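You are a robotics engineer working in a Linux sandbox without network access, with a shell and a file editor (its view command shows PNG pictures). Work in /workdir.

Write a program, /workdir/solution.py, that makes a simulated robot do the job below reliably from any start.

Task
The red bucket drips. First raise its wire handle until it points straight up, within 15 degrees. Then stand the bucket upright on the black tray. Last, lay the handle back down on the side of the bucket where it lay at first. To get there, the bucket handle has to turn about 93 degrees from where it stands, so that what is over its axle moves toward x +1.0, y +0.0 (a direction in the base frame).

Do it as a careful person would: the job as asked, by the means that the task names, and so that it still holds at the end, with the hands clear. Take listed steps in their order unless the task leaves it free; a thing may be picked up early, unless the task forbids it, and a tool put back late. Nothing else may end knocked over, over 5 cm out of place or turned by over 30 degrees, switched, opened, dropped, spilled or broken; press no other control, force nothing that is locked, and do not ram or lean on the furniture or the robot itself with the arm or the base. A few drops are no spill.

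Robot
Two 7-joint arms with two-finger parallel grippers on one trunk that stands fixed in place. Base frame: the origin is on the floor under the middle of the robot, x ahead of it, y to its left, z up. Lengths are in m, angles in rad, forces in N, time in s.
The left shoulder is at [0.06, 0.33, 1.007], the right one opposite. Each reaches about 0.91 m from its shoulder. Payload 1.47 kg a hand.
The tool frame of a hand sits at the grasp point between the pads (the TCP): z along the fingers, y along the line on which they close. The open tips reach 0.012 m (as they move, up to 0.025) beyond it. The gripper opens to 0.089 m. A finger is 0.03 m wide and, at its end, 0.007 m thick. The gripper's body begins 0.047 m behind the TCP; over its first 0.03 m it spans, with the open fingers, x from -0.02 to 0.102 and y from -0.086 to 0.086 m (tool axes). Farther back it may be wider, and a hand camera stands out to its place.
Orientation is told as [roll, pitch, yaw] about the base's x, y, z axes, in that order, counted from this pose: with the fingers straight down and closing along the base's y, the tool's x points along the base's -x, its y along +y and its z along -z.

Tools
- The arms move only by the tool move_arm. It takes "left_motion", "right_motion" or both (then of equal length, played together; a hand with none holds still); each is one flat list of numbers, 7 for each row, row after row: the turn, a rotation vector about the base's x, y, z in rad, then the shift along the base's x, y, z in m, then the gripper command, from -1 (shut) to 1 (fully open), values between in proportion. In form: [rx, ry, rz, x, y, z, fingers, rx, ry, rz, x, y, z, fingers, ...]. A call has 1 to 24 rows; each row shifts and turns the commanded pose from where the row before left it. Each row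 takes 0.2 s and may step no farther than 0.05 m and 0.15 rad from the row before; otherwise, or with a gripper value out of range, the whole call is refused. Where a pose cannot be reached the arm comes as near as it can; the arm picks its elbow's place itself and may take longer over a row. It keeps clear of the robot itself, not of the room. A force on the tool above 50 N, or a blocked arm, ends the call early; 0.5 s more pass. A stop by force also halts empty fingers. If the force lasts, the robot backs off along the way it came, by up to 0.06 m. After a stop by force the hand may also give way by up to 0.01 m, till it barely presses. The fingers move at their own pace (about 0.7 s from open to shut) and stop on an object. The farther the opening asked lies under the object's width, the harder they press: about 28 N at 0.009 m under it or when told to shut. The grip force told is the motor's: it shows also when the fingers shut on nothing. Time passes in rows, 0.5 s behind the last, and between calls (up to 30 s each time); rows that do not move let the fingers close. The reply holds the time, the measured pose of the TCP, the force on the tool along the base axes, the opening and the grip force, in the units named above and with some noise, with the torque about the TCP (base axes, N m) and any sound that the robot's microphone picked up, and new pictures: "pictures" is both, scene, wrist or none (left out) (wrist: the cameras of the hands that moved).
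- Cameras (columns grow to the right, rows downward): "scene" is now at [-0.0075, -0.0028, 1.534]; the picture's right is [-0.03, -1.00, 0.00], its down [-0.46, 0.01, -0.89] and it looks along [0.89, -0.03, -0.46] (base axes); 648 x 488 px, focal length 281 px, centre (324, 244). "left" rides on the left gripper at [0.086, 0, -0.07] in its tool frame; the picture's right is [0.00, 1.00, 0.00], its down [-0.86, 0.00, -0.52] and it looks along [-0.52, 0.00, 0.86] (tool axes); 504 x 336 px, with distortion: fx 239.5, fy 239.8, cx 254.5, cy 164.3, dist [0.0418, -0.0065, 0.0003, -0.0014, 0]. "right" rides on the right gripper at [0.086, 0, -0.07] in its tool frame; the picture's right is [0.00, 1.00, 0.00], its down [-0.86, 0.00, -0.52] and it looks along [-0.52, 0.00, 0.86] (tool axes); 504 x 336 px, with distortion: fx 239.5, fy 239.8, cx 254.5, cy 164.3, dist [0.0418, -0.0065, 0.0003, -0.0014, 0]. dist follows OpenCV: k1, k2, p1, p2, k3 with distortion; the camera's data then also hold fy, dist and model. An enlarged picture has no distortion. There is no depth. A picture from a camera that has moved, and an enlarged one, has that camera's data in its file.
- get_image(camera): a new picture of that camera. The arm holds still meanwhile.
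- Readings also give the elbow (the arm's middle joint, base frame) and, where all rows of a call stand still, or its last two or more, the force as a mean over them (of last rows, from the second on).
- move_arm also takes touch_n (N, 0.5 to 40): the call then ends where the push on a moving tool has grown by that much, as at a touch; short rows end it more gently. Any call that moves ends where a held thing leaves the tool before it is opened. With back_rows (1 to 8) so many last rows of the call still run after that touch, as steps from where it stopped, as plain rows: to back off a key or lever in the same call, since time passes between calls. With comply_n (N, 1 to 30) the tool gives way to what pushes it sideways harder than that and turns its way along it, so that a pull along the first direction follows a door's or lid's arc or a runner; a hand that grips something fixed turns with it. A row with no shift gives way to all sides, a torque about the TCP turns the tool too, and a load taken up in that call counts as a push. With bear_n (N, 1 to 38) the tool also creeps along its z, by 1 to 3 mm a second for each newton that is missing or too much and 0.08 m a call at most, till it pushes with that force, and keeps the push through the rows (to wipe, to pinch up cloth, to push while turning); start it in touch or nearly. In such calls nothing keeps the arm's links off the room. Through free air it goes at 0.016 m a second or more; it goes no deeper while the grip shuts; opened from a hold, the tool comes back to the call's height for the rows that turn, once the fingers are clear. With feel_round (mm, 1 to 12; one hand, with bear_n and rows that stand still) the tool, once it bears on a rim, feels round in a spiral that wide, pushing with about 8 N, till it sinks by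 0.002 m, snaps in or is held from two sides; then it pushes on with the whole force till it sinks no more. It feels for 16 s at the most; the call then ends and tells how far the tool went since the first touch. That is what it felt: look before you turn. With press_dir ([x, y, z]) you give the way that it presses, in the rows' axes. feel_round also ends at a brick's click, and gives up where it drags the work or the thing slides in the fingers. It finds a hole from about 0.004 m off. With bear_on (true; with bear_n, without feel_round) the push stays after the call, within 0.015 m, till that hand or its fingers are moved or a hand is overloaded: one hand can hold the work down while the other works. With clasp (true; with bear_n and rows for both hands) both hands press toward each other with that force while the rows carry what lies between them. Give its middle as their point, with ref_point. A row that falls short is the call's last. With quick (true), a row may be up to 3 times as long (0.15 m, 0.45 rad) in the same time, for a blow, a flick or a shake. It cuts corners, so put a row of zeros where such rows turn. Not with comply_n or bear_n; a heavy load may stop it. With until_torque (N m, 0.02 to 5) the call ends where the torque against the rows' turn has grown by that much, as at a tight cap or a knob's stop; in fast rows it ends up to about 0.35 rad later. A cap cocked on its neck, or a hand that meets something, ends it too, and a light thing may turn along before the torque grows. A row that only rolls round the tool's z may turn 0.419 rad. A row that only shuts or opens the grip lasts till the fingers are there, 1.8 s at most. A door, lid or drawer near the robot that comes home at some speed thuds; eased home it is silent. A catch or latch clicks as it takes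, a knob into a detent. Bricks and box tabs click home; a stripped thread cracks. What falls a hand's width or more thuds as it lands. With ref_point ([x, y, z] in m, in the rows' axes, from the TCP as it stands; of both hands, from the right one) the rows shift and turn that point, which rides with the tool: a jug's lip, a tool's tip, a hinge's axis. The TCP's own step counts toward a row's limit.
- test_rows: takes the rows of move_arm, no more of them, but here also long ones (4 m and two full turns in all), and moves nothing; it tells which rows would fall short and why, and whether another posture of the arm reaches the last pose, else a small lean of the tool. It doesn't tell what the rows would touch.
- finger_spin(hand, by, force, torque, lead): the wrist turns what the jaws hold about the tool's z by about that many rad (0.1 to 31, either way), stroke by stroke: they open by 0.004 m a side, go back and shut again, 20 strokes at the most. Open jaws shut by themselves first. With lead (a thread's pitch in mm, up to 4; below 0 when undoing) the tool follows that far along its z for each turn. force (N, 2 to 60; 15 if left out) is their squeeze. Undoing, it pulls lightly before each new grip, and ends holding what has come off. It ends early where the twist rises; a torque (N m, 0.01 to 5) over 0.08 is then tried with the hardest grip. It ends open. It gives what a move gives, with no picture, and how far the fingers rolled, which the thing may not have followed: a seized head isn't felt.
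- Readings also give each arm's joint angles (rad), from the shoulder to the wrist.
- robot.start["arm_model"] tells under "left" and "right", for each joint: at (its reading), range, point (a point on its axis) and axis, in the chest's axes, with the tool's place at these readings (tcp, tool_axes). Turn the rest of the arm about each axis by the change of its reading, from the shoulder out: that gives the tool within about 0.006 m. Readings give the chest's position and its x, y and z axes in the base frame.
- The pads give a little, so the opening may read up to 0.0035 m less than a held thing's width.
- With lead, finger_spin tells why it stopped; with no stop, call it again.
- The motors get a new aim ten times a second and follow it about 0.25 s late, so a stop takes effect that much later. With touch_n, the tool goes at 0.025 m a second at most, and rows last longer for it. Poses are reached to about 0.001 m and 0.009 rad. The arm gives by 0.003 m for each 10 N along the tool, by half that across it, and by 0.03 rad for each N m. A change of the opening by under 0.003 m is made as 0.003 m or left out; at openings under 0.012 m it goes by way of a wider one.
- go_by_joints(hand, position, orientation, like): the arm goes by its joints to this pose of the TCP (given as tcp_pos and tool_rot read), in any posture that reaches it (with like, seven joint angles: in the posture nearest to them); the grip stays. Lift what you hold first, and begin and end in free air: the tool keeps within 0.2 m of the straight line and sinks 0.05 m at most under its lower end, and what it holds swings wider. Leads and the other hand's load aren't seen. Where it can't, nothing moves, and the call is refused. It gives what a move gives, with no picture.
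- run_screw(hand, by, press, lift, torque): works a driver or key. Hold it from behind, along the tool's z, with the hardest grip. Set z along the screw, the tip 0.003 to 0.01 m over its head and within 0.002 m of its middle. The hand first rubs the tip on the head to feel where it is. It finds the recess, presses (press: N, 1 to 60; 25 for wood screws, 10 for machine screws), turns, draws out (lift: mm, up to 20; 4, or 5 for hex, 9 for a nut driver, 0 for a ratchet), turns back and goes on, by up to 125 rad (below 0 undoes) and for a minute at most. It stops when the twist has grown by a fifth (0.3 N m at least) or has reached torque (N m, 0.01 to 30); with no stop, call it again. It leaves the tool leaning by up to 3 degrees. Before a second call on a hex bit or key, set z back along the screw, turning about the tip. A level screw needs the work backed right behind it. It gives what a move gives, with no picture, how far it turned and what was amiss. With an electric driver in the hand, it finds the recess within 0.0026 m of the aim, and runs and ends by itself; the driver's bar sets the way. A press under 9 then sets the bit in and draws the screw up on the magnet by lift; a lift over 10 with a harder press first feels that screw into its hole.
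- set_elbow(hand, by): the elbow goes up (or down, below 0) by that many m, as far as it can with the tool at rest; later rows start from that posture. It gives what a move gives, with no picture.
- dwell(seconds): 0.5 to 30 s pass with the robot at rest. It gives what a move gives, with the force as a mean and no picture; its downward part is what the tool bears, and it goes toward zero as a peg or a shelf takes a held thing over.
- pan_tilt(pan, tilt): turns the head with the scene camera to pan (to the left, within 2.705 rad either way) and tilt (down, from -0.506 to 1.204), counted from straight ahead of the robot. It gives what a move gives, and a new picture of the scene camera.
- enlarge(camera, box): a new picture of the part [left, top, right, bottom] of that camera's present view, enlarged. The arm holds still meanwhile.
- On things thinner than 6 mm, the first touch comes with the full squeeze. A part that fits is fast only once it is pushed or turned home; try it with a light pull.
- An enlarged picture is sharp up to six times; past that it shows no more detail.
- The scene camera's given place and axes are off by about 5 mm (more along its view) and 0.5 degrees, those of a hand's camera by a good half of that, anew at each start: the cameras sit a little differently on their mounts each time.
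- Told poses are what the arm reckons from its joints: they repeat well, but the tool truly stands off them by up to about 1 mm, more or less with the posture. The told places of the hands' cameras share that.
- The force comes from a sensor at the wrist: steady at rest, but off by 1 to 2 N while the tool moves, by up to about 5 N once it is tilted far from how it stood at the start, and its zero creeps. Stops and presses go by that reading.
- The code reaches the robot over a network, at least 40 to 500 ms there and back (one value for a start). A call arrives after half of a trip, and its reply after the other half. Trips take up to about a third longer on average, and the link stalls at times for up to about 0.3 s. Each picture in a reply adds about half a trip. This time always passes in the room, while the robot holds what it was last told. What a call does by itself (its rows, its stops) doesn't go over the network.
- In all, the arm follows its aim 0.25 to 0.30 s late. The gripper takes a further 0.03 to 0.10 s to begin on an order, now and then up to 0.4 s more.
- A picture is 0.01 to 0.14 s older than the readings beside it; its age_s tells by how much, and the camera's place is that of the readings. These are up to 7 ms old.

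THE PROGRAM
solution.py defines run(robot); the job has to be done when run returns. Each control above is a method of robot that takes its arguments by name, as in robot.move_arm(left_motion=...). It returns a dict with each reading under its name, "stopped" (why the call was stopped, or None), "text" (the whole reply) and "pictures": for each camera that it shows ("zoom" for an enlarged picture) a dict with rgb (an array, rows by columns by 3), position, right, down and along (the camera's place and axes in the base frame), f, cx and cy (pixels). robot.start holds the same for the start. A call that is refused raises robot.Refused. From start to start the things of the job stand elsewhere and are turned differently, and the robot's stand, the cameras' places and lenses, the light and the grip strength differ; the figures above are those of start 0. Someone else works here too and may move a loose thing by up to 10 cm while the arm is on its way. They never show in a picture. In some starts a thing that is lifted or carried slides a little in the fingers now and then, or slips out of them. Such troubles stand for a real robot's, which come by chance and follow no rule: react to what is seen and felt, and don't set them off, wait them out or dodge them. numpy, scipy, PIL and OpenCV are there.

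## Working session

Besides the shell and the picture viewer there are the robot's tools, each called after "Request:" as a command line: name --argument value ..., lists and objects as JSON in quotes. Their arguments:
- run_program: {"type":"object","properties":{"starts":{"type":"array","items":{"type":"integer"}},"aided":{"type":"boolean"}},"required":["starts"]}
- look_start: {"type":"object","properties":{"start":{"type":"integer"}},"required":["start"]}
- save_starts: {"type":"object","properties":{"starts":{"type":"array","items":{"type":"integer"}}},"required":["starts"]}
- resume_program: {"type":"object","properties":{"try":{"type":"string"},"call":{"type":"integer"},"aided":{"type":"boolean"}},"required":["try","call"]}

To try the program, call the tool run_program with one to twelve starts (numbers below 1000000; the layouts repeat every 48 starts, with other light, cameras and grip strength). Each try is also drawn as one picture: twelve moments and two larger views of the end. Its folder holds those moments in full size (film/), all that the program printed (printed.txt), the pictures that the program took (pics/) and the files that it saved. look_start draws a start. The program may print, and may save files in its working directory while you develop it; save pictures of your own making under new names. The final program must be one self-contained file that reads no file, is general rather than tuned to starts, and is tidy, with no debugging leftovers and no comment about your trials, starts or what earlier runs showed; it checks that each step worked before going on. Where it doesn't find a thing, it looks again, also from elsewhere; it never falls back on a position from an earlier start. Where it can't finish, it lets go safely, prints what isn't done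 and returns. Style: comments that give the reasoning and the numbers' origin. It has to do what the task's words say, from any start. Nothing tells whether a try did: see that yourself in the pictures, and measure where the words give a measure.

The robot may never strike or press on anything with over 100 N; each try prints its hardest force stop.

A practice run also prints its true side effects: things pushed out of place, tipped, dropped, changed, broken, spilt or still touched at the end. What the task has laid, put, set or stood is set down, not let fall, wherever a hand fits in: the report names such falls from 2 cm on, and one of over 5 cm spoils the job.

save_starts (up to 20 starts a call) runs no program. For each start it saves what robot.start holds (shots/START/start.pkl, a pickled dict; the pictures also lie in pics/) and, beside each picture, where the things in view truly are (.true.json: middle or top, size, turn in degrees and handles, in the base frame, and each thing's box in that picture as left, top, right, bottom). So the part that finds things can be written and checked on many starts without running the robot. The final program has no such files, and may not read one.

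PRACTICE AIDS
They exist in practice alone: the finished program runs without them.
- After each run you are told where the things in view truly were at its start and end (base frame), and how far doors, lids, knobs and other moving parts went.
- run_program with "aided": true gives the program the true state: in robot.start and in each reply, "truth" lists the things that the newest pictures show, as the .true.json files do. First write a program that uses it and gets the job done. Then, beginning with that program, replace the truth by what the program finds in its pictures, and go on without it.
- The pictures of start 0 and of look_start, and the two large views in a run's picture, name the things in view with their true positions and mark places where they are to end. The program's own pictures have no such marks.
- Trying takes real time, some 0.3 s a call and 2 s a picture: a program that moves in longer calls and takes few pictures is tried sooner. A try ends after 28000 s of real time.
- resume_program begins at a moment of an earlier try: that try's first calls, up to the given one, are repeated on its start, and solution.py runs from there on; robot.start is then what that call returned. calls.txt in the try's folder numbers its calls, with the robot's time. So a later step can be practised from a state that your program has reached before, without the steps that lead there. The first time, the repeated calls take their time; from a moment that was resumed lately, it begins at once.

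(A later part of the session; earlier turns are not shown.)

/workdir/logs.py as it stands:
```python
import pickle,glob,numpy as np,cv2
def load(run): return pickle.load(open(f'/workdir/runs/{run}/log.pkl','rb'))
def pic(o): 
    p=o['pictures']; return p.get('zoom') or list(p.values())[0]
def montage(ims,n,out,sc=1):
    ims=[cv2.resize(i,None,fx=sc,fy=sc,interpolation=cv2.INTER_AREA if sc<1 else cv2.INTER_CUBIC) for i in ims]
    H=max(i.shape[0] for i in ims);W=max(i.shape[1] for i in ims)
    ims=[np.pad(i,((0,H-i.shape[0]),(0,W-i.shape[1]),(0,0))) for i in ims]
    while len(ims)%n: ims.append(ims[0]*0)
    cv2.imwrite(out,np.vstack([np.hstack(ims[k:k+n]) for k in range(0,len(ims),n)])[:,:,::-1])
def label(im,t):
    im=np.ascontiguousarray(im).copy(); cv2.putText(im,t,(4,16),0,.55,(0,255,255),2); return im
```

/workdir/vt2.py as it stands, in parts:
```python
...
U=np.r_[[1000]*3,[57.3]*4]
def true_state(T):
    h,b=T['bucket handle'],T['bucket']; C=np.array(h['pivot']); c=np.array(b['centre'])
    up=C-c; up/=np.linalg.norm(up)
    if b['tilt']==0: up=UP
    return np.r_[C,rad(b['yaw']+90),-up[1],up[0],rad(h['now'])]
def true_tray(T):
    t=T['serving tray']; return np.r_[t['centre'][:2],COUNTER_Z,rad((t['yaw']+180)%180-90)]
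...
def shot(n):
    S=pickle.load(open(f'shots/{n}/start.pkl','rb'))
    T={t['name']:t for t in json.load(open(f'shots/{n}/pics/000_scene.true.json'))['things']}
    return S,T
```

Create /workdir/core.py:
```python
"""Raise the red bucket's handle, stand the bucket on the black tray, lay the handle down again.

Seeing: things are found by laying their known outlines over the pictures and moving them till
they sit on the colour edges. The head camera gives the overview, the hand cameras the last
millimetres.

Moving: a wall cupboard hangs just behind the raised handle, so the hands come in level, with one
finger above the handle's grip and one below. To swing the handle, the grip rests loosely on the
lower finger: the bucket is light, and a pinch would drag it along with every small error.

Each step starts and ends with both hands parked and a fresh look, which checks the last step and
picks the next. So a thing that was moved, or that slipped, is simply taken up where it now is.

Units are m, rad and N, in the base frame unless said otherwise.
"""
import cv2
import numpy as np
from scipy.spatial.transform import Rotation

rad = np.radians
UP = np.array([0.0, 0.0, 1.0])

# Sizes of the things, measured. Where they stand is always taken from the pictures.
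COUNTER_Z = 0.948
TRAY_HEIGHT = 0.014
AXLE_HEIGHT = 0.245     # the handle's axle over the bucket's foot
HANDLE_RADIUS = 0.145   # from that axle to the middle of the white grip
GRIP_RADIUS = 0.0102
DOME_RADIUS = 0.102     # the lid of the bin at the back of the counter ...
DOME_Z = 1.181          # ... and the height of its middle

# The handle's swing counts from straight up toward the robot, the side where it lies at first.
LYING = rad(93)         # from the task
STANDING = rad(15)      # the task's tolerance
UPRIGHT = rad(1.5)      # the hinge's friction holds about 6 degrees; err to the side within reach
OVER_RIM = rad(66)      # here the grip is 0.04 over the rim: room for the finger under it

FULL_OPENING = 0.0888
WIDE = 0.05             # 0.015 a side to come and go round the grip
SLACK = 0.03            # 0.005 a side: the grip can slide on the pads but not get away
TIP_REACH = 0.024       # of the nearly shut fingertips beyond the TCP
CRADLE = rad(25)        # fingers tilted down so far can push the grip over the top of its arc

LIFT = TRAY_HEIGHT + 0.009  # just clear of the tray's rim, so that a slip is hardly a fall
WEIGHT = 4.3                # of the bucket


class Setback(Exception):
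    """A step cannot go on as planned; the hand withdraws and the robot looks afresh."""


def spin(x=0.0, y=0.0, z=0.0):
    """The rotation matrix of a rotation vector."""
    return cv2.Rodrigues(np.array([x, y, z], float))[0]


# ---------------------------------------------------------------------------------------------
# Shapes. A shape maps a state to convex parts, nearest first: (points, shade, spacing), where
# spacing is the distance between the marks at which the part's outline is tested.

def turned(profile, sides=48):
    """Points on a body of revolution about z, from its profile of (radius, z)."""
    angle = np.linspace(0, 2 * np.pi, sides, endpoint=False)
    return np.vstack([np.column_stack([r * np.cos(angle), r * np.sin(angle), np.full(sides, z)])
                      for r, z in profile])


# The bucket, from the middle of its axle: x toward the spout, y along the axle.
LIP = np.vstack([turned([(0.1407, 0.010), (0.1357, 0.020)]), [0.1495, 0, 0.020]])
WALL = turned([(0.1323, 0.010), (0.105, -0.243)])
GRIP = turned([(r, end * y) for r, y in ((GRIP_RADIUS, 0), (0.009, 0.041), (0.0043, 0.045))
               for end in (-1, 1)], 24)[:, [0, 2, 1]] + HANDLE_RADIUS * UP
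# The tray, from the middle of its underside: 0.2 by 0.27, the corners rounded by 0.03.
TRAY = np.vstack([turned([(0.03, TRAY_HEIGHT), (0.027, 0)], 24) + [x, y, 0]
                  for x in (-0.07, 0.07) for y in (-0.105, 0.105)])
DOME = DOME_RADIUS * turned([(np.cos(a), np.sin(a)) for a in np.linspace(0, 1.5, 9)], 32)
# The ends of the fully open fingers, in the tool frame.
FINGERS = [np.array([[x, side * y, z] for x in (-0.0145, 0.0145) for y in (0.0444, 0.0519)
                     for z in (-0.034, 0.011)]) for side in (-1, 1)]


class Bucket:
    """The bucket's pose. Its state is [x, y, z of the axle, yaw, roll, pitch, swing]."""

    def __init__(self, state):
        self.state = np.array(state, float)
        self.axle, (self.yaw, roll, pitch, self.swing) = self.state[:3], self.state[3:]
        self.axes = spin(roll, pitch) @ spin(z=self.yaw)
        self.tilt = np.hypot(roll, pitch)
        self.foot = self.beside(0, -AXLE_HEIGHT)
        # The swing at which the handle is vertical; not zero if the bucket leans.
        self.plumb = np.arctan2(-self.axes[2, 0], self.axes[2, 2])

    def beside(self, out, up):
        """The point so far out on the robot's side of the axle, and so far up."""
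        return self.axle + self.axes @ [-out, 0, up]

    def grip(self, swing=None):
        swing = self.swing if swing is None else swing
        return self.beside(HANDLE_RADIUS * np.sin(swing), HANDLE_RADIUS * np.cos(swing))

    def swung(self, swing):
        return Bucket(np.r_[self.state[:6], swing])

    def shifted(self, by):
        return Bucket(np.r_[self.axle + by, self.state[3:]])


def grip_shape(state):
    bucket = Bucket(state)
    return [(bucket.axle + GRIP @ (bucket.axes @ spin(y=-bucket.swing)).T, 'white', 0.003)]


def body_shape(state):
    bucket = Bucket(state)
    return [(bucket.axle + part @ bucket.axes.T, 'red', 0.01) for part in (LIP, WALL)]


def bucket_shape(state):
    return grip_shape(state) + body_shape(state)


def tray_shape(state):
    """The state is [x, y, z, yaw]; at yaw 0 a long side faces the robot."""
    return [(state[:3] + TRAY @ spin(z=state[3]).T, 'black', 0.007)]


def dome_shape(state):
    return [(state + DOME, 'black', 0.01)]


# ---------------------------------------------------------------------------------------------
# Seeing

class View:
    """A picture, freed of distortion, as maps from 0 to 1 of how much a pixel has each shade."""

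    def __init__(self, picture, offset=(0, 0, 0)):
        self.axes = np.array([picture[name] for name in ('right', 'down', 'along')])
        self.position = picture['position'] + np.array(offset) @ self.axes
        self.focal = np.array([picture['f'], picture.get('fy', picture['f'])])
        self.centre = np.array([picture['cx'], picture['cy']])
        rgb = np.asarray(picture['rgb'])
        self.size = rgb.shape[1::-1]
        if picture.get('dist') is not None:
            lens = np.diag([*self.focal, 1.0])
            lens[:2, 2] = self.centre
            maps = cv2.initUndistortRectifyMap(lens, np.array(picture['dist'], float), None, lens,
                                               self.size, cv2.CV_32FC1)
            rgb = cv2.remap(rgb, *maps, cv2.INTER_LINEAR, borderMode=cv2.BORDER_REPLICATE)
        colour = cv2.GaussianBlur(rgb.astype(np.float32), (0, 0), 0.7)
        r, g, b = colour.transpose(2, 0, 1)
        most, least = colour.max(2), colour.min(2)
        # Ramps, not thresholds: only where a map drops counts, so the light may differ.
        shades = {
            'red': [1.5 * (r - np.maximum(g, b)) / (r + 10)],
            'white': [least / 120, 1 - 2.5 * (most - least) / (most + 10)],  # bright and grey
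            'black': [1.3 - r / 130, 1 + 3 * (b - r) / (b + r + 10)],  # dark and not brown
            'finger': [1.5 - most / 60],
        }
        self.shades = {name: np.clip(ramps, 0, 1).prod(0) for name, ramps in shades.items()}

    def depth(self, points):
        return (points - self.position) @ self.axes[2]

    def scale(self, points):
        """Pixels to the metre at these points."""
        return self.focal[0] / np.maximum(self.depth(points), 0.01)

    def project(self, points):
        local = (points - self.position) @ self.axes.T
        return self.centre + self.focal * local[..., :2] / np.maximum(local[..., 2:], 0.01)

    def shade(self, name, pixels):
        """The map's values at a 2D array of pixels; NaN where hidden or out of the picture."""
        pixels = pixels.astype(np.float32)
        return cv2.remap(self.shades[name], pixels[..., 0], pixels[..., 1], cv2.INTER_LINEAR,
                         borderValue=np.nan)

    def hide(self, parts):
        """Blank out what stands in front, so that its edges aren't taken for another thing's."""
        mask = np.zeros(self.size[::-1], np.uint8)
        for points, _, _ in parts:
            cv2.fillConvexPoly(mask, cv2.convexHull(self.project(points).round().astype(np.int32)), 1)
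        for shade in self.shades.values():
            shade[mask > 0] = np.nan


class Outline:
    """Evenly spaced marks round a convex part as the view sees it, with their outward normals."""

    def __init__(self, view, points, spacing):
        pixels = view.project(points)
        corners = cv2.convexHull(pixels.astype(np.float32), returnPoints=False)[:, 0]
        following = np.roll(corners, -1)
        sides = pixels[following] - pixels[corners]
        self.corners = pixels[corners]
        self.outward = sides[:, ::-1] * [1, -1] / np.linalg.norm(sides, axis=1)[:, None]
        run = np.r_[0, np.linalg.norm(points[following] - points[corners], axis=1).cumsum()]
        at = np.interp(np.arange(0, run[-1] - 1e-6, spacing), run, np.arange(len(run)))
        side = at.astype(int)
        self.ends = np.column_stack([corners[side], following[side]])
        self.share, self.normals = (at - side)[:, None], self.outward[side]

    def marks(self, points):
        """The marks on the part, whose points may have moved a little since."""
        return points[self.ends[:, 0]] * (1 - self.share) + points[self.ends[:, 1]] * self.share

    def keep(self, which):
        self.ends, self.share, self.normals = self.ends[which], self.share[which], self.normals[which]

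    def covers(self, pixels):
        """Which pixels lie inside, or within the two pixels that an edge is blurred by."""
        return (pixels @ self.outward.T - (self.corners * self.outward).sum(1)).max(1) < 2


def outlines(view, parts):
    """The parts' outlines, less the marks behind a nearer part or against one of like shade."""
    lines = [Outline(view, points, spacing) for points, _, spacing in parts]
    for k, (points, shade, _) in enumerate(parts):
        for j, other in enumerate(lines):
            if j < k or (j > k and parts[j][1] == shade):
                lines[k].keep(~other.covers(view.project(lines[k].marks(points))))
    return lines


def search(view, shape, guesses, spread, step):
    """The state whose outline has the most shade inside and the least outside, among the guesses
    and their level shifts by up to spread."""
    ticks = np.arange(-spread, spread + step / 2, step)
    shifts = np.array([(x, y, 0) for x in ticks for y in ticks])
    scores = np.zeros((len(guesses), len(shifts)))
    for guess, score in zip(guesses, scores):
        parts = shape(guess)
        for line, (points, shade, _) in zip(outlines(view, parts), parts):
            marks = line.marks(points)
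            if len(marks):
                pixels = view.project(marks + shifts[:, None])
                across = step * view.scale(marks)[:, None] * line.normals
                score += np.nansum(view.shade(shade, pixels - across) - view.shade(shade, pixels + across), 1)
    guess, shift = np.unravel_index(scores.argmax(), scores.shape)
    return np.r_[guesses[guess][:3] + shifts[shift], guesses[guess][3:]]


def edges(view, marks, normals, shade, reach):
    """Look along each mark's normal for the place where the shade drops most, the nearer the
    better. Gives its offset in pixels, the drop, the pixels searched and if the mark is in view."""
    if not len(marks):
        return np.zeros((4, 0))
    steps = np.linspace(-1, 1, 41)
    span = np.maximum(reach * view.scale(marks), 5)
    offsets = span[:, None] * steps
    profile = view.shade(shade, view.project(marks)[:, None] + offsets[..., None] * normals[:, None])
    kernel = np.array([[1, 2, 3, 3, 2, 1, 0, -1, -2, -3, -3, -2, -1]], np.float32) / 12
    drop = cv2.filter2D(profile, -1, kernel, borderType=cv2.BORDER_REPLICATE)
    in_view, drop = np.isfinite(drop[:, len(steps) // 2]), np.nan_to_num(drop)
    best = np.arange(len(marks)), np.argmax(drop * (1 - 0.5 * steps ** 2), axis=1)
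    return np.array([offsets[best], drop[best], span, in_view])


def fit(view, shape, guess, leeway, reaches):
    """Move the shape onto the edges, sought within ever shorter reaches. leeway tells how far off
    each number of the guess may be, so what the picture doesn't show stays as guessed.
    Gives the state and, for each part, the share of its marks in view that lie on an edge."""
    state, leeway = np.array(guess, float), np.array(leeway)
    for reach in reaches:
        parts = shape(state)
        lines = outlines(view, parts)
        seen = [edges(view, line.marks(points), line.normals, shade, reach)
                for line, (points, shade, _) in zip(lines, parts)]
        offset, drop, span, _ = np.hstack(seen)

        def along_normals(trial):
            return np.hstack([(view.project(line.marks(part[0])) * line.normals).sum(1)
                              for line, part in zip(lines, shape(trial))])

        now = along_normals(state)
        slopes = np.column_stack([along_normals(state + 1e-3 * step) - now for step in np.diag(leeway)]) / 1e-3
        change = np.zeros(len(state))
        # Least squares in which faint edges, and more and more those that disagree, count little.
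        for tolerance in (0.6, 0.4, 0.25, 0.25):
            miss = (offset - slopes @ change) / (tolerance * span)
            weight = (np.clip(drop / 0.3, 0, 1) / (1 + miss ** 2) / (0.5 * span)) ** 2
            change = np.linalg.solve(slopes.T @ (slopes * weight[:, None]) + np.eye(len(state)),
                                     slopes.T @ (weight * offset) + (guess - state) / leeway)
        state += change * leeway
    # A few marks alone prove nothing, so count at least 15.
    return state, [np.sum((abs(offset) < 0.4 * span) & (drop > 0.12) & (in_view > 0)) / max(in_view.sum(), 15)
                   for offset, drop, span, in_view in seen]


# Squares of 0.2 that cover the counter as far as the arms reach.
PATCHES = [(x, y) for x in (0.52, 0.72) for y in (-0.4, -0.2, 0, 0.2, 0.4, 0.6)]
FAR_REACHES = (0.03, 0.02, 0.015)           # for a whole picture, some 0.003 to the pixel
NEAR_REACHES = (0.015, 0.01, 0.006, 0.004)  # for an enlarged one


class Camera:
    def __init__(self, robot, name, offset=(0, 0, 0)):
        self.robot, self.name, self.offset = robot, name, offset

    def view(self):
        return View(self.robot.get_image(camera=self.name)['pictures'][self.name], self.offset)

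    def close_up(self, view, point):
        """An enlarged view of 0.27 round the point: the bucket fits in with its handle raised."""
        half = 0.27 * view.scale(point) * np.array([4 / 3, 1])
        box = np.clip(view.project(point) + [-half, half], 0, view.size).astype(int)
        if np.any(box[1] - box[0] < 40):
            raise Setback(f'the place is outside the picture of the {self.name} camera')
        return View(self.robot.enlarge(camera=self.name, box=box.ravel().tolist())['pictures']['zoom'], self.offset)

    def find_body(self):
        """The bucket without regard to its handle, and the enlarged view of it."""
        view = self.view()
        height = COUNTER_Z + AXLE_HEIGHT + LIFT / 2  # midway between standing and carried
        leeway = [0.03, 0.03, 0.015, 0.01, 0.03, 0.03, 0.01]
        state = search(view, body_shape, [np.r_[patch, height, 0, 0, 0, 0] for patch in PATCHES], 0.1, 0.01)
        state, _ = fit(view, body_shape, state, leeway, FAR_REACHES)
        view = self.close_up(view, state[:3] - 0.04 * UP)
        state, (_, wall) = fit(view, body_shape, state, leeway, NEAR_REACHES)
        if wall < 0.6:
            raise Setback('no upright red bucket is in sight')
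        return Bucket(state), view

    def find_bucket(self):
        """The bucket with its handle, which can only stay lying on either side or nearly upright.
        The body is round, so the yaw comes from the grip as well."""
        body, view = self.find_body()
        guesses = [np.r_[body.axle, rad(yaw), body.state[4:6], swing] for yaw in range(-48, 49, 4)
                   for swing in (LYING, -LYING, *rad([-8, -4, 0, 4, 8]))]
        state = search(view, grip_shape, guesses, 0, 0.006)
        leeway = [0.01, 0.01, 0.01, 0.1, 0.03, 0.03, 0.1 if abs(state[6]) < STANDING else 0.01]
        state, (grip, _, _) = fit(view, bucket_shape, state, leeway, NEAR_REACHES[1:])
        if grip < 0.6:
            raise Setback("the handle's white grip is not in sight")
        return Bucket(state)

    def find_tray(self, bucket, counter_z=COUNTER_Z):
        """The tray's state; its corners suffice where the bucket covers it."""
        view = self.view()
        view.hide(body_shape(bucket.state))
        guesses = [np.r_[patch, counter_z, rad(yaw)] for patch in PATCHES for yaw in range(-75, 91, 15)]
        state = search(view, tray_shape, guesses, 0.1, 0.01)
        view = self.close_up(view, state[:3])
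        view.hide(body_shape(bucket.state))
        state, (match,) = fit(view, tray_shape, state, [0.03, 0.03, 0.001, 0.2], (0.02, *NEAR_REACHES[:3]))
        if match < 0.6:
            raise Setback('the black tray is not in sight')
        return state

    def find_dome(self, bucket, tray):
        """The middle of the bin's lid, or None if none shows behind the tray."""
        view = self.view()
        view.hide(body_shape(bucket.state))
        guesses = [np.r_[tray[:2] + [x, y], DOME_Z] for x in (0.2, 0.4) for y in (-0.2, 0, 0.2)]
        state = search(view, dome_shape, guesses, 0.1, 0.01)
        state, (match,) = fit(view, dome_shape, state, [0.03, 0.03, 0.005], FAR_REACHES)
        return state if match > 0.5 else None


def mount_error(picture):
    """How far a hand camera truly sits from its told place, in its own axes. That is some 0.003,
    too much to get a fingertip between grip and rim; the open fingers in its picture show it."""
    view = View(picture)
    # The camera's axes and place in the tool frame, from the robot's description.
    tool_axes = view.axes.T @ [[0, 1, 0], [-0.856, 0, -0.517], [-0.517, 0, 0.856]]
    tcp = view.position - tool_axes @ [0.0863, 0, -0.0702]

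    def fingers(offset):
        return [(tcp + finger @ tool_axes.T - offset @ view.axes, 'finger', 0.001) for finger in FINGERS]

    offset, match = fit(view, fingers, np.zeros(3), [0.003, 0.003, 0.004], (0.012, 0.008, 0.005, 0.003, 0.002, 0.002))
    return offset if min(match) > 0.3 else np.zeros(3)


# ---------------------------------------------------------------------------------------------
# Moving. A pose is (place of the TCP, matrix of the tool's axes).

DOWNWARD = np.diag([-1.0, 1.0, -1.0])  # the tool's axes at roll, pitch and yaw zero


class Hand:
    def __init__(self, robot, name):
        self.robot, self.name = robot, name
        self.side = 1 if name == 'left' else -1
        self.camera = Camera(robot, name, mount_error(robot.start['pictures'][name]))
        # Fingers ahead and one over the other, the camera on the side toward the robot's middle.
        self.level = np.array([[0, 0, 1], [-self.side, 0, 0], [0, -self.side, 0]])
        self.reply, self.opening = robot.start, FULL_OPENING
        self.aim = self.pose()  # rows count from the commanded pose, so keep track of it

    def read(self, what):
        return np.array(self.reply[f'{self.name}_{what}'])

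    def pose(self):
        return self.read('tcp_pos'), Rotation.from_euler('xyz', self.read('tool_rot')).as_matrix() @ DOWNWARD

    def load(self):
        """The downward force on the tool, taken at rest, where the sensor is steady."""
        self.reply = self.robot.dwell(seconds=0.6)
        return -self.read('ft_force')[2]

    def move(self, *poses, step=0.03, turn=0.1):
        """Go through the poses in straight lines, by at most step and turn in a row of 0.2 s."""
        rows = []
        for goal, goal_axes in poses:
            shift, twist = goal - self.aim[0], Rotation.from_matrix(goal_axes @ self.aim[1].T).as_rotvec()
            count = int(np.ceil(max(np.linalg.norm(shift) / step, np.linalg.norm(twist) / turn, 1)))
            rows += [np.r_[twist / count, shift / count, 2 * self.opening / FULL_OPENING - 1]] * count
            self.aim = goal, goal_axes
        for first in range(0, len(rows), 24):
            motion = np.concatenate(rows[first:first + 24]).tolist()
            self.reply = self.robot.move_arm(**{f'{self.name}_motion': motion}, pictures='none')
            if self.reply['stopped']:
                self.aim = self.pose()
                raise Setback(f'the {self.name} arm was stopped: {self.reply["stopped"]}')
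        if np.linalg.norm(self.pose()[0] - self.aim[0]) > 0.008:
            self.aim = self.pose()
            raise Setback(f'the {self.name} hand fell short of its goal')

    def shift(self, by, **pace):
        self.move((self.aim[0] + by, self.aim[1]), **pace)

    def jaws(self, opening):
        self.opening = opening
        self.move(self.aim)

    def free_pose(self, x, y, z, pitch, inward):
        """A pose on this hand's side, the fingers tilted down by pitch and turned inward."""
        return np.array([x, self.side * y, z]), spin(z=-self.side * inward) @ spin(y=pitch) @ self.level

    def unfold(self):
        """The arm starts with its shoulder so turned that the first joint reaches its limit before
        the elbow points ahead. Give the first and third joints half a turn each, at a pose with
        the upper arm nearly vertical, where the tool hardly moves by that."""
        self.move(self.free_pose(0.3, 0.33, 1.375, rad(90), 0), step=0.04, turn=0.14)
        orientation = Rotation.from_matrix(self.aim[1] @ DOWNWARD).as_euler('xyz')
        try:
            self.reply = self.robot.go_by_joints(hand=self.name, position=self.aim[0].tolist(),
                                                 orientation=orientation.tolist(),
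                                                 like=[-1.5, 0.31, 2.29, 0.74, -0.44, 2.57, -1.14])
        except self.robot.Refused:
            print(f'The {self.name} arm keeps its first posture, with less reach.')
        self.aim = self.pose()

    def park(self):
        """Higher than the raised handle, short of the counter and out of the head's view of it."""
        self.move(self.free_pose(0.36, 0.42, 1.38, 0, rad(25)), step=0.04, turn=0.12)

    def at(self, bucket, point, ahead, above=0.0, pitch=0.0, skew=0.0):
        """The pose that has the point so far ahead of the TCP and so far above it, the fingers
        turned by skew from square to the axle, then tilted down about the axle by pitch."""
        frame = bucket.axes @ spin(y=pitch) @ spin(z=skew)
        return point - frame @ [ahead, 0, above], frame @ self.level

    def cradling(self, bucket, start, end):
        """Poses 5 degrees apart along the handle's arc, with the grip resting on the lower pad."""
        return [self.at(bucket, bucket.grip(swing), 0.005, GRIP_RADIUS - SLACK / 2, CRADLE)
                for swing in np.linspace(start, end, int(abs(end - start) / rad(5)) + 2)]

    def past_rim(self, bucket):
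        """Poses from under the lying grip to over the rim. The lower fingertip keeps 0.143 from
        the bucket's axis, between the rim (0.139) and where the grip would drop off it (0.149),
        and the fingers tilt down only once it is as high as the rim."""
        return [self.at(bucket, bucket.beside(0.143, up), TIP_REACH, -SLACK / 2, rad(pitch))
                for up, pitch in ((-0.023, 0), (0, 0), (0.016, 10), (0.031, 20))]

    def look(self, expected):
        """The bucket as the hand camera sees it, if it is about as expected."""
        leeway = [0.01, 0.01, 0.006, 0.05, 0.015, 0.015, 0.01 if expected.swing == LYING else 0.05]
        state, (grip, *body) = fit(self.camera.view(), bucket_shape, expected.state, leeway,
                                   (0.025, *NEAR_REACHES, 0.003))
        bucket = Bucket(state)
        # The fingers hide part of the outlines, and the head camera may be 0.015 off.
        if grip < 0.4 or max(body) < 0.25 or np.linalg.norm(bucket.grip() - expected.grip()) > 0.03:
            raise Setback('the bucket or its handle is not where it should be')
        return bucket


# ---------------------------------------------------------------------------------------------
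# The job

def stands_on(bucket, tray):
    """If the bucket is upright with its middle well inside the tray. Its foot is a little wider
    than the tray, so it stands level on both rims or leans by 3 degrees on one."""
    across, along, _ = (bucket.foot - tray[:3]) @ spin(z=tray[3])
    return abs(across) < 0.045 and abs(along) < 0.06 and bucket.tilt < rad(7)


def spot_on(tray, dome):
    """Where on the tray the bucket's foot should go. 0.003 short of the middle it sits on both
    rims. The spout (0.15) and the bin's lid (0.1) need 0.25 between their middles: if that is
    lacking, take the nearest place that has it, rather along the tray than across it."""
    axes = spin(z=tray[3])
    offsets = np.array([(x, y, 0) for x in np.arange(0, -0.021, -0.002) for y in np.arange(-0.03, 0.031, 0.005)])
    spots = tray[:3] + (offsets - [0.003, 0, 0]) @ axes.T
    lack = 0 if dome is None else np.maximum(0.25 - np.linalg.norm((spots - dome)[:, :2], axis=1), 0)
    return spots[np.argmin(np.linalg.norm(offsets * [1, 0.2, 0], axis=1) + 10 * lack)]


class Job:
    # The head's (pan, tilt): first on the middle of the counter, then to either side.
    GAZES = ((0.05, 0.55), (0.45, 0.7), (-0.35, 0.7))

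    def __init__(self, robot):
        self.robot = robot
        self.head = Camera(robot, 'scene')
        self.left, self.right = Hand(robot, 'left'), Hand(robot, 'right')
        self.dome = None
        self.hanging = False
        self.left_to_do = 'raise the handle, stand the bucket on the tray, lay the handle down'

    def with_head(self, find):
        """What find makes of the head camera, from another gaze if need be."""
        for pan, tilt in self.GAZES:
            self.robot.pan_tilt(pan=pan, tilt=tilt)
            try:
                return find(self.head)
            except Setback as setback:
                reason = setback
        raise reason

    def survey(self):
        """Bucket and tray, seen by the head or else by a hand held out over the counter's edge."""
        def find(camera):
            bucket = camera.find_bucket()
            tray = camera.find_tray(bucket)
            if self.dome is None:
                self.dome = camera.find_dome(bucket, tray)
            return bucket, tray

        try:
            return self.with_head(find)
        except Setback as setback:
            reason = setback
        for hand in (self.left, self.right):
            hand.move(hand.free_pose(0.33, 0.2, 1.42, rad(25), rad(60)))
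            try:
                return find(hand.camera)
            except Setback as setback:
                reason = setback
            finally:
                hand.park()
        raise reason

    def raise_handle(self, hand, bucket):
        bucket = bucket.swung(LYING)
        hand.opening = SLACK
        for distance in (0.09, 0.05):  # the first leaves room for the head camera's error
            hand.move(hand.at(bucket, bucket.grip(), distance))
            bucket = hand.look(bucket).swung(LYING)
        hand.move(*hand.past_rim(bucket), hand.cradling(bucket, OVER_RIM, 0)[0], step=0.006, turn=0.05)
        bucket = hand.look(bucket.swung(OVER_RIM))
        hand.move(*hand.cradling(bucket, OVER_RIM, bucket.plumb + UPRIGHT), step=0.015)

    def carry(self, hand, bucket, tray):
        # To reach across, the fingers point away from the shoulder, as far as the pads still
        # cover the grip. They tilt up a little, so that a slipping grip rolls inward, not out.
        x, y, _ = bucket.axle - [0.06, hand.side * 0.33, 0]
        stance = dict(pitch=rad(-5), skew=np.clip(np.arctan2(y, x) - bucket.yaw, rad(-35), rad(35)))
        hand.opening = WIDE
        hand.move(hand.at(bucket, bucket.grip(), 0.08, **stance))
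        bucket = hand.look(bucket)
        hand.move(hand.at(bucket, bucket.grip(), 0.005, **stance), step=0.012)
        hand.jaws(0)
        if abs(hand.read('opening') - 2 * GRIP_RADIUS) > 0.006:
            raise Setback('the fingers did not close on the grip')
        self.hanging = True
        hand.shift(LIFT * UP, step=0.005)
        bucket = hand.look(bucket.shifted(LIFT * UP))

        # Travel 0.03 nearer to the robot than either end, clear of the things at the back.
        way = (spot_on(tray, self.dome) - bucket.foot) * [1, 1, 0]
        lane = min(way[0], 0) - 0.03
        place, axes = hand.aim
        hand.move(*[(place + [lane, share * way[1], 0], axes) for share in (0.1, 1)], step=0.018)
        bucket = hand.look(bucket.shifted(hand.aim[0] - place))

        for _ in range(4):
            way = self.with_head(self.way_to_tray)
            if np.linalg.norm(way) < 0.002:
                break
            hand.shift(way, step=0.008)
            bucket = bucket.shifted(way)
            if np.linalg.norm(way) < 0.02:  # too short a shift to have gone wrong
                break
        bucket = bucket.shifted(self.set_down(hand))

        # The grip may have rolled between the pads: turn the handle to where it stays by itself.
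        bucket = hand.look(bucket)
        turn = spin(*bucket.axes[:, 1] * (bucket.swing - bucket.plumb - UPRIGHT))
        hand.move((bucket.axle + turn @ (hand.aim[0] - bucket.axle), turn @ hand.aim[1]), step=0.004)

    def way_to_tray(self, camera):
        """The level shift that brings the hanging bucket over the tray as it lies now. Both are
        taken from the same camera, the counter's height too, so that its error cancels."""
        bucket, _ = camera.find_body()
        tray = camera.find_tray(bucket, bucket.foot[2] - LIFT)
        return (spot_on(tray, self.dome) - bucket.axle) * [1, 1, 0]

    def set_down(self, hand):
        """Lower the bucket till most of its weight is off the hand, at most to the counter.
        Gives the shift."""
        place, load = hand.aim[0], hand.load()
        hand.shift(-0.005 * UP, step=0.003)
        while hand.load() > load - 0.7 * WEIGHT and hand.aim[0][2] > place[2] - LIFT:
            hand.shift(-0.0015 * UP)
        self.hanging = False
        return hand.aim[0] - place

    def lay_handle(self, hand, bucket):
        hand.opening = WIDE
        hand.move(hand.at(bucket, bucket.grip(), 0.07, pitch=CRADLE))
        bucket = hand.look(bucket)
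        # The upper fingertip now reaches down behind the grip. Drawn straight back, it tips the
        # handle over its balance and onto the lower pad, which is at 18 degrees.
        hand.move(hand.at(bucket, bucket.grip(), 0.003, 0.002, CRADLE), step=0.012)
        hand.jaws(SLACK)
        tipped, *arc = hand.cradling(bucket, bucket.plumb + rad(18), OVER_RIM)
        hand.move(tipped, step=0.006)
        hand.move(*arc, step=0.015)
        bucket = hand.look(bucket.swung(OVER_RIM))
        hand.move(*hand.past_rim(bucket)[:0:-1], step=0.006, turn=0.05)
        # The lower finger sinks away as the jaws open, and leaves the handle on its stop.
        hand.opening = WIDE
        hand.move(hand.at(bucket, bucket.grip(LYING), 0.022), step=0.004)

    def withdraw(self, hand):
        """Let go and park. Each part is tried even if the one before was cut short."""
        parts = [lambda: hand.jaws(WIDE), lambda: hand.shift(-0.07 * hand.aim[1][:, 2], step=0.012), hand.park]
        if self.hanging:
            parts.insert(0, lambda: self.set_down(hand))
        for part in parts:
            try:
                part()
            except Setback as setback:
                print(f'While letting go, {setback}.')
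        self.hanging = False

    def next_step(self):
        """Look, and give the step that is due with its hand and arguments, or None if all is done."""
        bucket, tray = self.survey()
        nearer = self.left if bucket.axle[1] > 0 else self.right
        standing, placed = abs(bucket.swing - bucket.plumb) < STANDING, stands_on(bucket, tray)
        print(f'The handle is at {np.degrees(bucket.swing):.0f} degrees; the bucket leans by '
              f'{np.degrees(bucket.tilt):.0f} and is {"on" if placed else "off"} the tray.')
        self.left_to_do = 'lay the handle down'
        if not placed:
            self.left_to_do = 'stand the bucket on the tray, ' + self.left_to_do
        if standing and placed:
            return self.lay_handle, nearer, bucket
        if standing:
            return self.carry, self.left if tray[1] > 0 else self.right, bucket, tray
        if bucket.swing < 0:
            raise Setback('the handle lies on the far side, out of reach')
        if not placed:
            self.left_to_do = 'raise the handle, ' + self.left_to_do
            return self.raise_handle, nearer, bucket
        return None

    def do(self):
        for hand in (self.left, self.right):
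            hand.unfold()
            hand.park()
        for _ in range(12):  # three steps and the last look, with two more tries for each
            hand = None
            try:
                due = self.next_step()
                if due is None:
                    return True
                step, hand, *things = due
                step(hand, *things)
            except Setback as setback:
                print(f'Setback: {setback}.')
            if hand:
                self.withdraw(hand)
        return False


def run(robot):
    job = Job(robot)
    try:
        done = job.do()
    except Setback as setback:
        print(f'Setback: {setback}.')
        done = False
    print('Done.' if done else f'Not done: {job.left_to_do}.')
```

```text
New file created successfully at /workdir/core.py
```

```bash
cd /workdir; cat > wrap.py <<'EOF'


# ======== development wrapper ========
import pickle as _pk, sys as _sys, traceback as _tb
_LOG=[]; _T={}; _out=[]
def _tp(*a): _out.append(' '.join(str(k) for k in a))
np.set_printoptions(precision=1,suppress=True,linewidth=250)
def _true():
    if 'bucket' not in _T or 'bucket handle' not in _T: return None
    h,b=_T['bucket handle'],_T['bucket']; C=np.array(h['pivot']); c=np.array(b['centre'])
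    up=C-c; up/=np.linalg.norm(up)
    if b['tilt']==0: up=UP
    return np.r_[C,rad(b['yaw']+90),-up[1],up[0],rad(h['now'])]
def _where():
    return '/'.join(f.name for f in _tb.extract_stack()[:-2] if f.name in('raise_handle','carry','lay_handle','withdraw','survey','set_down','look','way_to_tray','unfold','park','find_body','find_bucket','find_tray','find_dome'))
class _Proxy:
    def __init__(s,r): s._r=r; s.start=r.start; s.Refused=r.Refused; s._note('start',r.start)
    def _note(s,name,o):
        for t in o.get('truth',[]) or []: _T[t['name']]=t
        w=_where(); _LOG.append((name,w,dict(o),dict(_T)))
        if name in('move_arm','go_by_joints','dwell'):
            n=s._hand
            _tp(f"#{len(_LOG)-1} {o['time_s']:.1f} {w} {name[:4]} {n[0]} tcp",np.array(o[n+'_tcp_pos'])*1000,'F',np.array(o[n+'_ft_force']),'op',round(o[n+'_opening']*1000,1),'q',np.round(o[n+'_joint angles'],2).tolist(),'el',np.round(o[n+'_elbow'],2).tolist(),o['stopped'] or '')
    def __getattr__(s,name):
        f=getattr(s._r,name)
        def call(**k):
            if name=='move_arm': s._hand='left' if 'left_motion' in k else 'right'
            if name=='go_by_joints': s._hand=k['hand']
            o=f(**k); s._note(name,o); return o
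        return call
_fit=fit
def fit(view,shape,guess,leeway,reaches):
    st,m=_fit(view,shape,guess,leeway,reaches); t=_true(); U=np.r_[[1000]*3,[57.3]*4]
    line=f'   fit#{len(_LOG)-1} {_where()} {shape.__name__} {st*U[:len(st)]} m {np.round(m,2).tolist()}'
    if t is not None and len(st)==7 and reaches is not FAR_REACHES:
        line+=f' err {(st-t)*U} griperr {(Bucket(st).grip()-Bucket(t).grip())*1000} true swing {t[6]*57.3:.1f}'
        if 'serving tray' in _T:
            tr=_T['serving tray']; d=(Bucket(t).foot-tr['centre'])@spin(z=rad(tr['yaw']+90))
            if np.linalg.norm(d)<.12: line+=f' foot {d[:2]*1000} tilt {_T["bucket"]["tilt"]}'
    if reaches is not FAR_REACHES or len(st)==3: _tp(line)
    return st,m
_run=run
def run(robot):
    try: _run(_Proxy(robot))
    except Exception: print(_tb.format_exc()[-900:])
    finally:
        open('trace.txt','w').write('\n'.join(_out)+'\n'); _pk.dump(_LOG,open('log.pkl','wb'))
EOF
cat > t_off.py <<'EOF'
# offline check of the finders on saved starts and logs
from core import *
import core,pickle,json,time
np.set_printoptions(precision=1,suppress=True,linewidth=200)
from vt2 import shot,true_state,true_tray,U
class Fake:
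    def __init__(s,p): s.p=p
    def get_image(s,camera): return {'pictures':{camera:s.p}}
    def enlarge(s,camera,box):
        l,t,r,b=box; k=648/(r-l); p=dict(s.p); p['rgb']=cv2.resize(s.p['rgb'][t:b,l:r],None,fx=k,fy=k,interpolation=cv2.INTER_CUBIC)
        p['f']=s.p['f']*k; p['cx']=(s.p['cx']-l+.5)*k-.5; p['cy']=(s.p['cy']-t+.5)*k-.5; return {'pictures':{'zoom':p}}
E=[]
for n in range(60):
    S,T=shot(n); c=Camera(Fake(S['pictures']['scene']),'scene'); t0=time.time()
    try:
        b=c.find_bucket(); t=c.find_tray(b); d=c.find_dome(b,t)
    except Setback as e: print(n,e); continue
    sp=(spot_on(t,d)-t[:3])@spin(z=t[3])
    off=np.array(T['igniter button']['centre'][:2])-[.495,-.312] if 'igniter button' in T else np.nan
    E.append(np.r_[(b.state-true_state(T))*U,(t-true_tray(T))*U[:4],(d[:2]-off-[.86,.295])*1000,np.linalg.norm((d-t[:3])[:2])*1000,time.time()-t0])
    if abs(sp[0])>.0035 or abs(sp[1])>.001: print(n,sp[:2]*1000,E[-1][-2].round(),end='; ')
    mount_error(S['pictures']['left'])
print()
for f in(np.nanmean,np.nanstd,np.nanmin,np.nanmax): print(f(E,0))
EOF
python3 t_off.py; cat core.py wrap.py > solution.py
```

```text
0 [ -3. -20.] 236.0; 1 [-3. -5.] 246.0; 2 [ -5. -25.] 236.0; 3 [ -7. -20.] 240.0; 5 [ -5. -15.] 238.0; 6 [-13. -20.] 235.0; 19 [-13. -30.] 223.0; 20 [-23. -30.] 222.0; 22 [ -5. -20.] 236.0; 23 [ -5. -20.] 241.0; 24 [-11.   0.] 239.0; 25 the black tray is not in sight
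26 [-19. -20.] 230.0; 29 [ -3. -25.] 234.0; 31 [-5. 20.] 240.0; 32 [-11. -25.] 236.0; 35 [ -3. -10.] 245.0; 36 [ -5. -30.] 229.0; 37 [ -5. -25.] 235.0; 38 the black tray is not in sight
41 [ -5. -30.] 239.0; 43 [-21. -25.] 228.0; 45 [-21. -30.] 224.0; 46 [-13.  25.] 235.0; 47 the black tray is not in sight
48 [-13. -30.] 223.0; 49 [ -5. -30.] 233.0; 50 [ -9. -30.] 231.0; 51 [-11. -30.] 234.0; 53 [ -3. -10.] 243.0; 54 [-11. -30.] 236.0; 
[  0.4   0.3   2.6   0.    0.    0.   -0.    4.9   2.8  -0.2   0.1  -4.9   0.9 251.5   0.5]
[ 5.9  5.3  4.2  0.3  0.4  0.2  0.1  7.5  5.9  0.3  0.6 12.4  7.  20.4  0. ]
[-12.2 -10.7  -4.   -0.7  -0.9  -0.5  -0.1 -11.3  -8.6  -0.6  -1.3 -28.7 -14.2 221.7   0.5]
[ 11.   14.2  14.5   1.    1.    0.6   0.1  21.5  22.3   0.8   1.7  27.2  20.2 311.1   0.6]
```

```bash
cd /workdir; cat > t_off2.py <<'EOF'
exec(open('t_off.py').read().split('E=[]')[0])
from logs import montage
f0=core.fit; ims=[]
def fit(view,shape,guess,leeway,reaches):
    st,m=f0(view,shape,guess,leeway,reaches)
    if shape is tray_shape:
        print(guess*U[:4],st*U[:4],m)
        im=(np.nan_to_num(view.shades['black'])[...,None]*200).astype(np.uint8).repeat(3,2); p=shape(st)[0][0]
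        for q in view.project(Outline(view,p,.007).marks(p)): cv2.circle(im,tuple(q.round().astype(int)),1,(255,0,0),-1)
        ims.append(im)
    return st,m
core.fit=fit
for n in (25,38,47):
    S,T=shot(n); c=Camera(Fake(S['pictures']['scene']),'scene'); print(true_tray(T)*U[:4])
    try: c.find_tray(c.find_bucket())
    except Setback: pass
montage(ims,3,'v/a.png',.8)
EOF
python3 t_off2.py
```

```text
[642. 267. 948.  -3.]
[650. 270. 948.   0.] [649.1 273.9 947.9  -2.6] [np.float64(0.5384615384615384)]
[601. 270. 948.  -6.]
[600. 260. 948.   0.] [606.9 261.1 948.   -5.9] [np.float64(0.5307692307692308)]
[592. 132. 948.  -3.]
[580. 140. 948.   0.] [583.7 141.1 947.8  -2.6] [np.float64(0.5343511450381679)]
```

View /workdir/v/a.png

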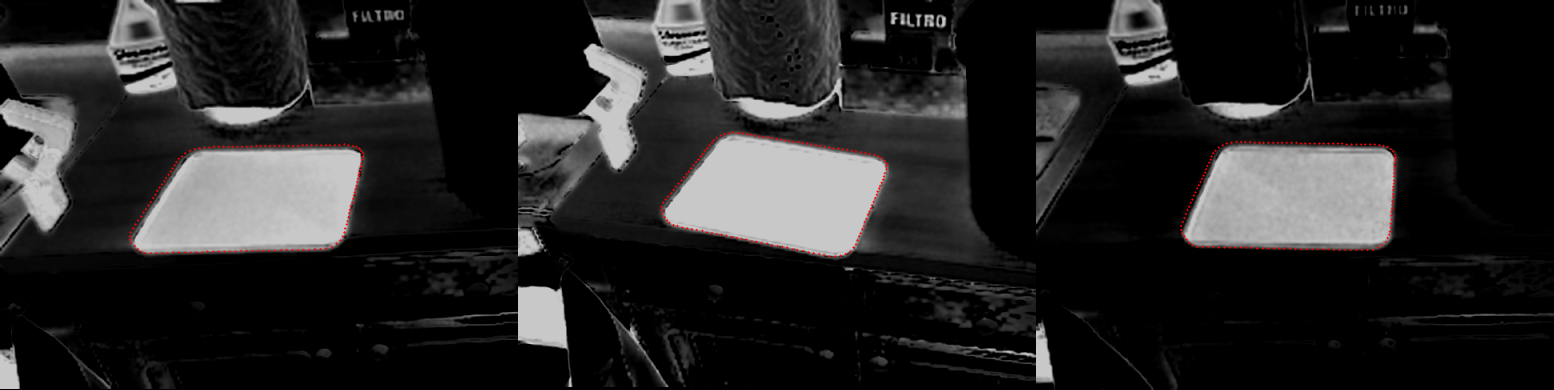

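```bash
cd /workdir; python3 - <<'EOF'
s=open('core.py').read()
s=s.replace("""        if match < 0.6:
            raise Setback('the black tray""","""        if match < 0.45:
            raise Setback('the black tray""")
s=s.replace("""        state, (match,) = fit(view, dome_shape, state, [0.03, 0.03, 0.005], FAR_REACHES)
""","""        view = self.close_up(view, state)
        view.hide(body_shape(bucket.state))
        state, (match,) = fit(view, dome_shape, state, [0.03, 0.03, 0.008], (0.02, *NEAR_REACHES[:2]))
""")
a=s.index('def spot_on'); b=s.index('class Job')
s=s[:a]+'''def spot_on(tray, bucket, dome):
    """Where on the tray the bucket's foot should go. 0.003 short of the middle it sits on both
    rims. If its lip would come within 0.004 of the bin's lid there, take the nearest place where
    it doesn't, rather along the tray than across it."""
    offsets = np.array([(x, y, 0) for x in np.arange(0, -0.021, -0.002) for y in np.arange(-0.03, 0.031, 0.005)])
    spots = tray[:3] + (offsets - [0.003, 0, 0]) @ spin(z=tray[3]).T
    cost = np.linalg.norm(offsets * [1, 0.2, 0], axis=1)
    if dome is not None:
        lips = spots[:, None] + LIP @ spin(z=bucket.yaw).T + (TRAY_HEIGHT + AXLE_HEIGHT) * UP
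        gaps = np.linalg.norm(lips - dome, axis=2).min(1) - DOME_RADIUS
        cost += 10 * np.maximum(0.004 - gaps, 0)
    return spots[cost.argmin()]


'''+s[b:]
s=s.replace("way = (spot_on(tray, self.dome) - bucket.foot)","way = (spot_on(tray, bucket, self.dome) - bucket.foot)")
s=s.replace("way = self.with_head(self.way_to_tray)","way = self.with_head(lambda camera: self.way_to_tray(camera, bucket))")
s=s.replace('''def way_to_tray(self, camera):''','''def way_to_tray(self, camera, bucket):''')
s=s.replace('''        bucket, _ = camera.find_body()
        tray = camera.find_tray(bucket, bucket.foot[2] - LIFT)
        return (spot_on(tray, self.dome) - bucket.axle) * [1, 1, 0]''','''        seen, _ = camera.find_body()
        tray = camera.find_tray(seen, seen.foot[2] - LIFT)
        return (spot_on(tray, bucket, self.dome) - seen.axle) * [1, 1, 0]''')
open('core.py','w').write(s)
EOF
sed -i 's/spot_on(t,d)/spot_on(t,b,d)/' t_off.py; python3 t_off.py
cat > t_false.py <<'EOF'
exec(open('t_off.py').read().split('E=[]')[0])
f0=core.fit; M={}
def fit(view,shape,guess,leeway,reaches):
    st,m=f0(view,shape,guess,leeway,reaches)
    if reaches is not FAR_REACHES: M.setdefault(shape.__name__,[]).append(m)
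    return st,m
core.fit=fit
for n in range(0,60,2):
    S,T=shot(n); p=S['pictures']['scene']; v=View(p); b=Bucket(true_state(T))
    def paint(parts,col=None):
        q=dict(p); im=q['rgb'].copy(); m=np.zeros(im.shape[:2],np.uint8)
        for pts,_,_ in parts: cv2.fillConvexPoly(m,cv2.convexHull(v.project(pts).round().astype(np.int32)),1)
        m=cv2.dilate(m,np.ones((9,9) if col is None else (7,7)))
        if col: im[m>0]=col
        else: im=cv2.inpaint(im,m,3,cv2.INPAINT_TELEA)
        q['rgb']=im; return Camera(Fake(q),'scene')
    try: paint(tray_shape(true_tray(T))).find_tray(b)
    except Setback: pass
    try: paint(bucket_shape(b.state)).find_body()
    except Setback: pass
print({k:np.round(np.max(m,0),2).tolist() for k,m in M.items()}); M.clear()
for n in range(0,60,2):
    S,T=shot(n); p=S['pictures']['scene']; v=View(p); b=Bucket(true_state(T))
    try: paint(grip_shape(b.state),(170,40,40)).find_bucket()
    except Setback: pass
print(np.round(sorted(m[0] for m in M['bucket_shape'])[-8:],2).tolist())
EOF
python3 t_false.py; cat core.py wrap.py > solution.py
```

```text
0 [ -3. -25.] 225.0; 1 [-3. -5.] 238.0; 2 [ -5. -10.] 234.0; 3 [ -5. -25.] 235.0; 5 [ -3. -10.] 235.0; 6 [ -7. -25.] 233.0; 19 [ -5. -30.] 219.0; 20 [-23.  25.] 218.0; 22 [ -5. -15.] 231.0; 23 [-5. -5.] 236.0; 24 [-7.  0.] 235.0; 26 [-17.  25.] 224.0; 29 [ -5. -15.] 229.0; 31 [-5. 20.] 236.0; 32 [ -7. -20.] 232.0; 35 [ -3. -25.] 229.0; 36 [ -3. -25.] 224.0; 37 [ -5. -25.] 227.0; 41 [-11. -30.] 226.0; 43 [-15. -30.] 224.0; 45 [-13. -30.] 222.0; 46 [-21. -15.] 223.0; 48 [ -3. -25.] 223.0; 49 [ -5. -15.] 231.0; 50 [ -5. -25.] 227.0; 51 [ -9. -30.] 229.0; 54 [ -7. -20.] 234.0; 
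[  0.5   0.3   2.3   0.    0.    0.1  -0.    4.7   2.7  -0.2   0.1 -10.5  -0.6 246.4   0.5]
[ 5.9  5.3  4.3  0.3  0.4  0.2  0.   7.5  6.1  0.3  0.6 12.5  7.  20.3  0. ]
[-12.2 -10.7  -5.6  -0.7  -0.9  -0.5  -0.1 -11.3  -8.9  -0.6  -1.3 -33.3 -15.3 218.    0.5]
[ 11.   14.2  14.5   1.    1.    0.6   0.1  21.5  22.3   0.8   1.7  39.3  18.5 306.6   0.6]
{'tray_shape': [0.59], 'body_shape': [0.32, 0.26]}
[0.42, 0.46, 0.49, 0.5, 0.5, 0.52, 0.57, 0.57]
```

```bash
cd /workdir; sed -i 's/if match < 0.45:/if match < 0.7:/; s/if grip < 0.6:/if grip < 0.65:/' core.py; cat core.py wrap.py > solution.py
```

```text
(no output)
```

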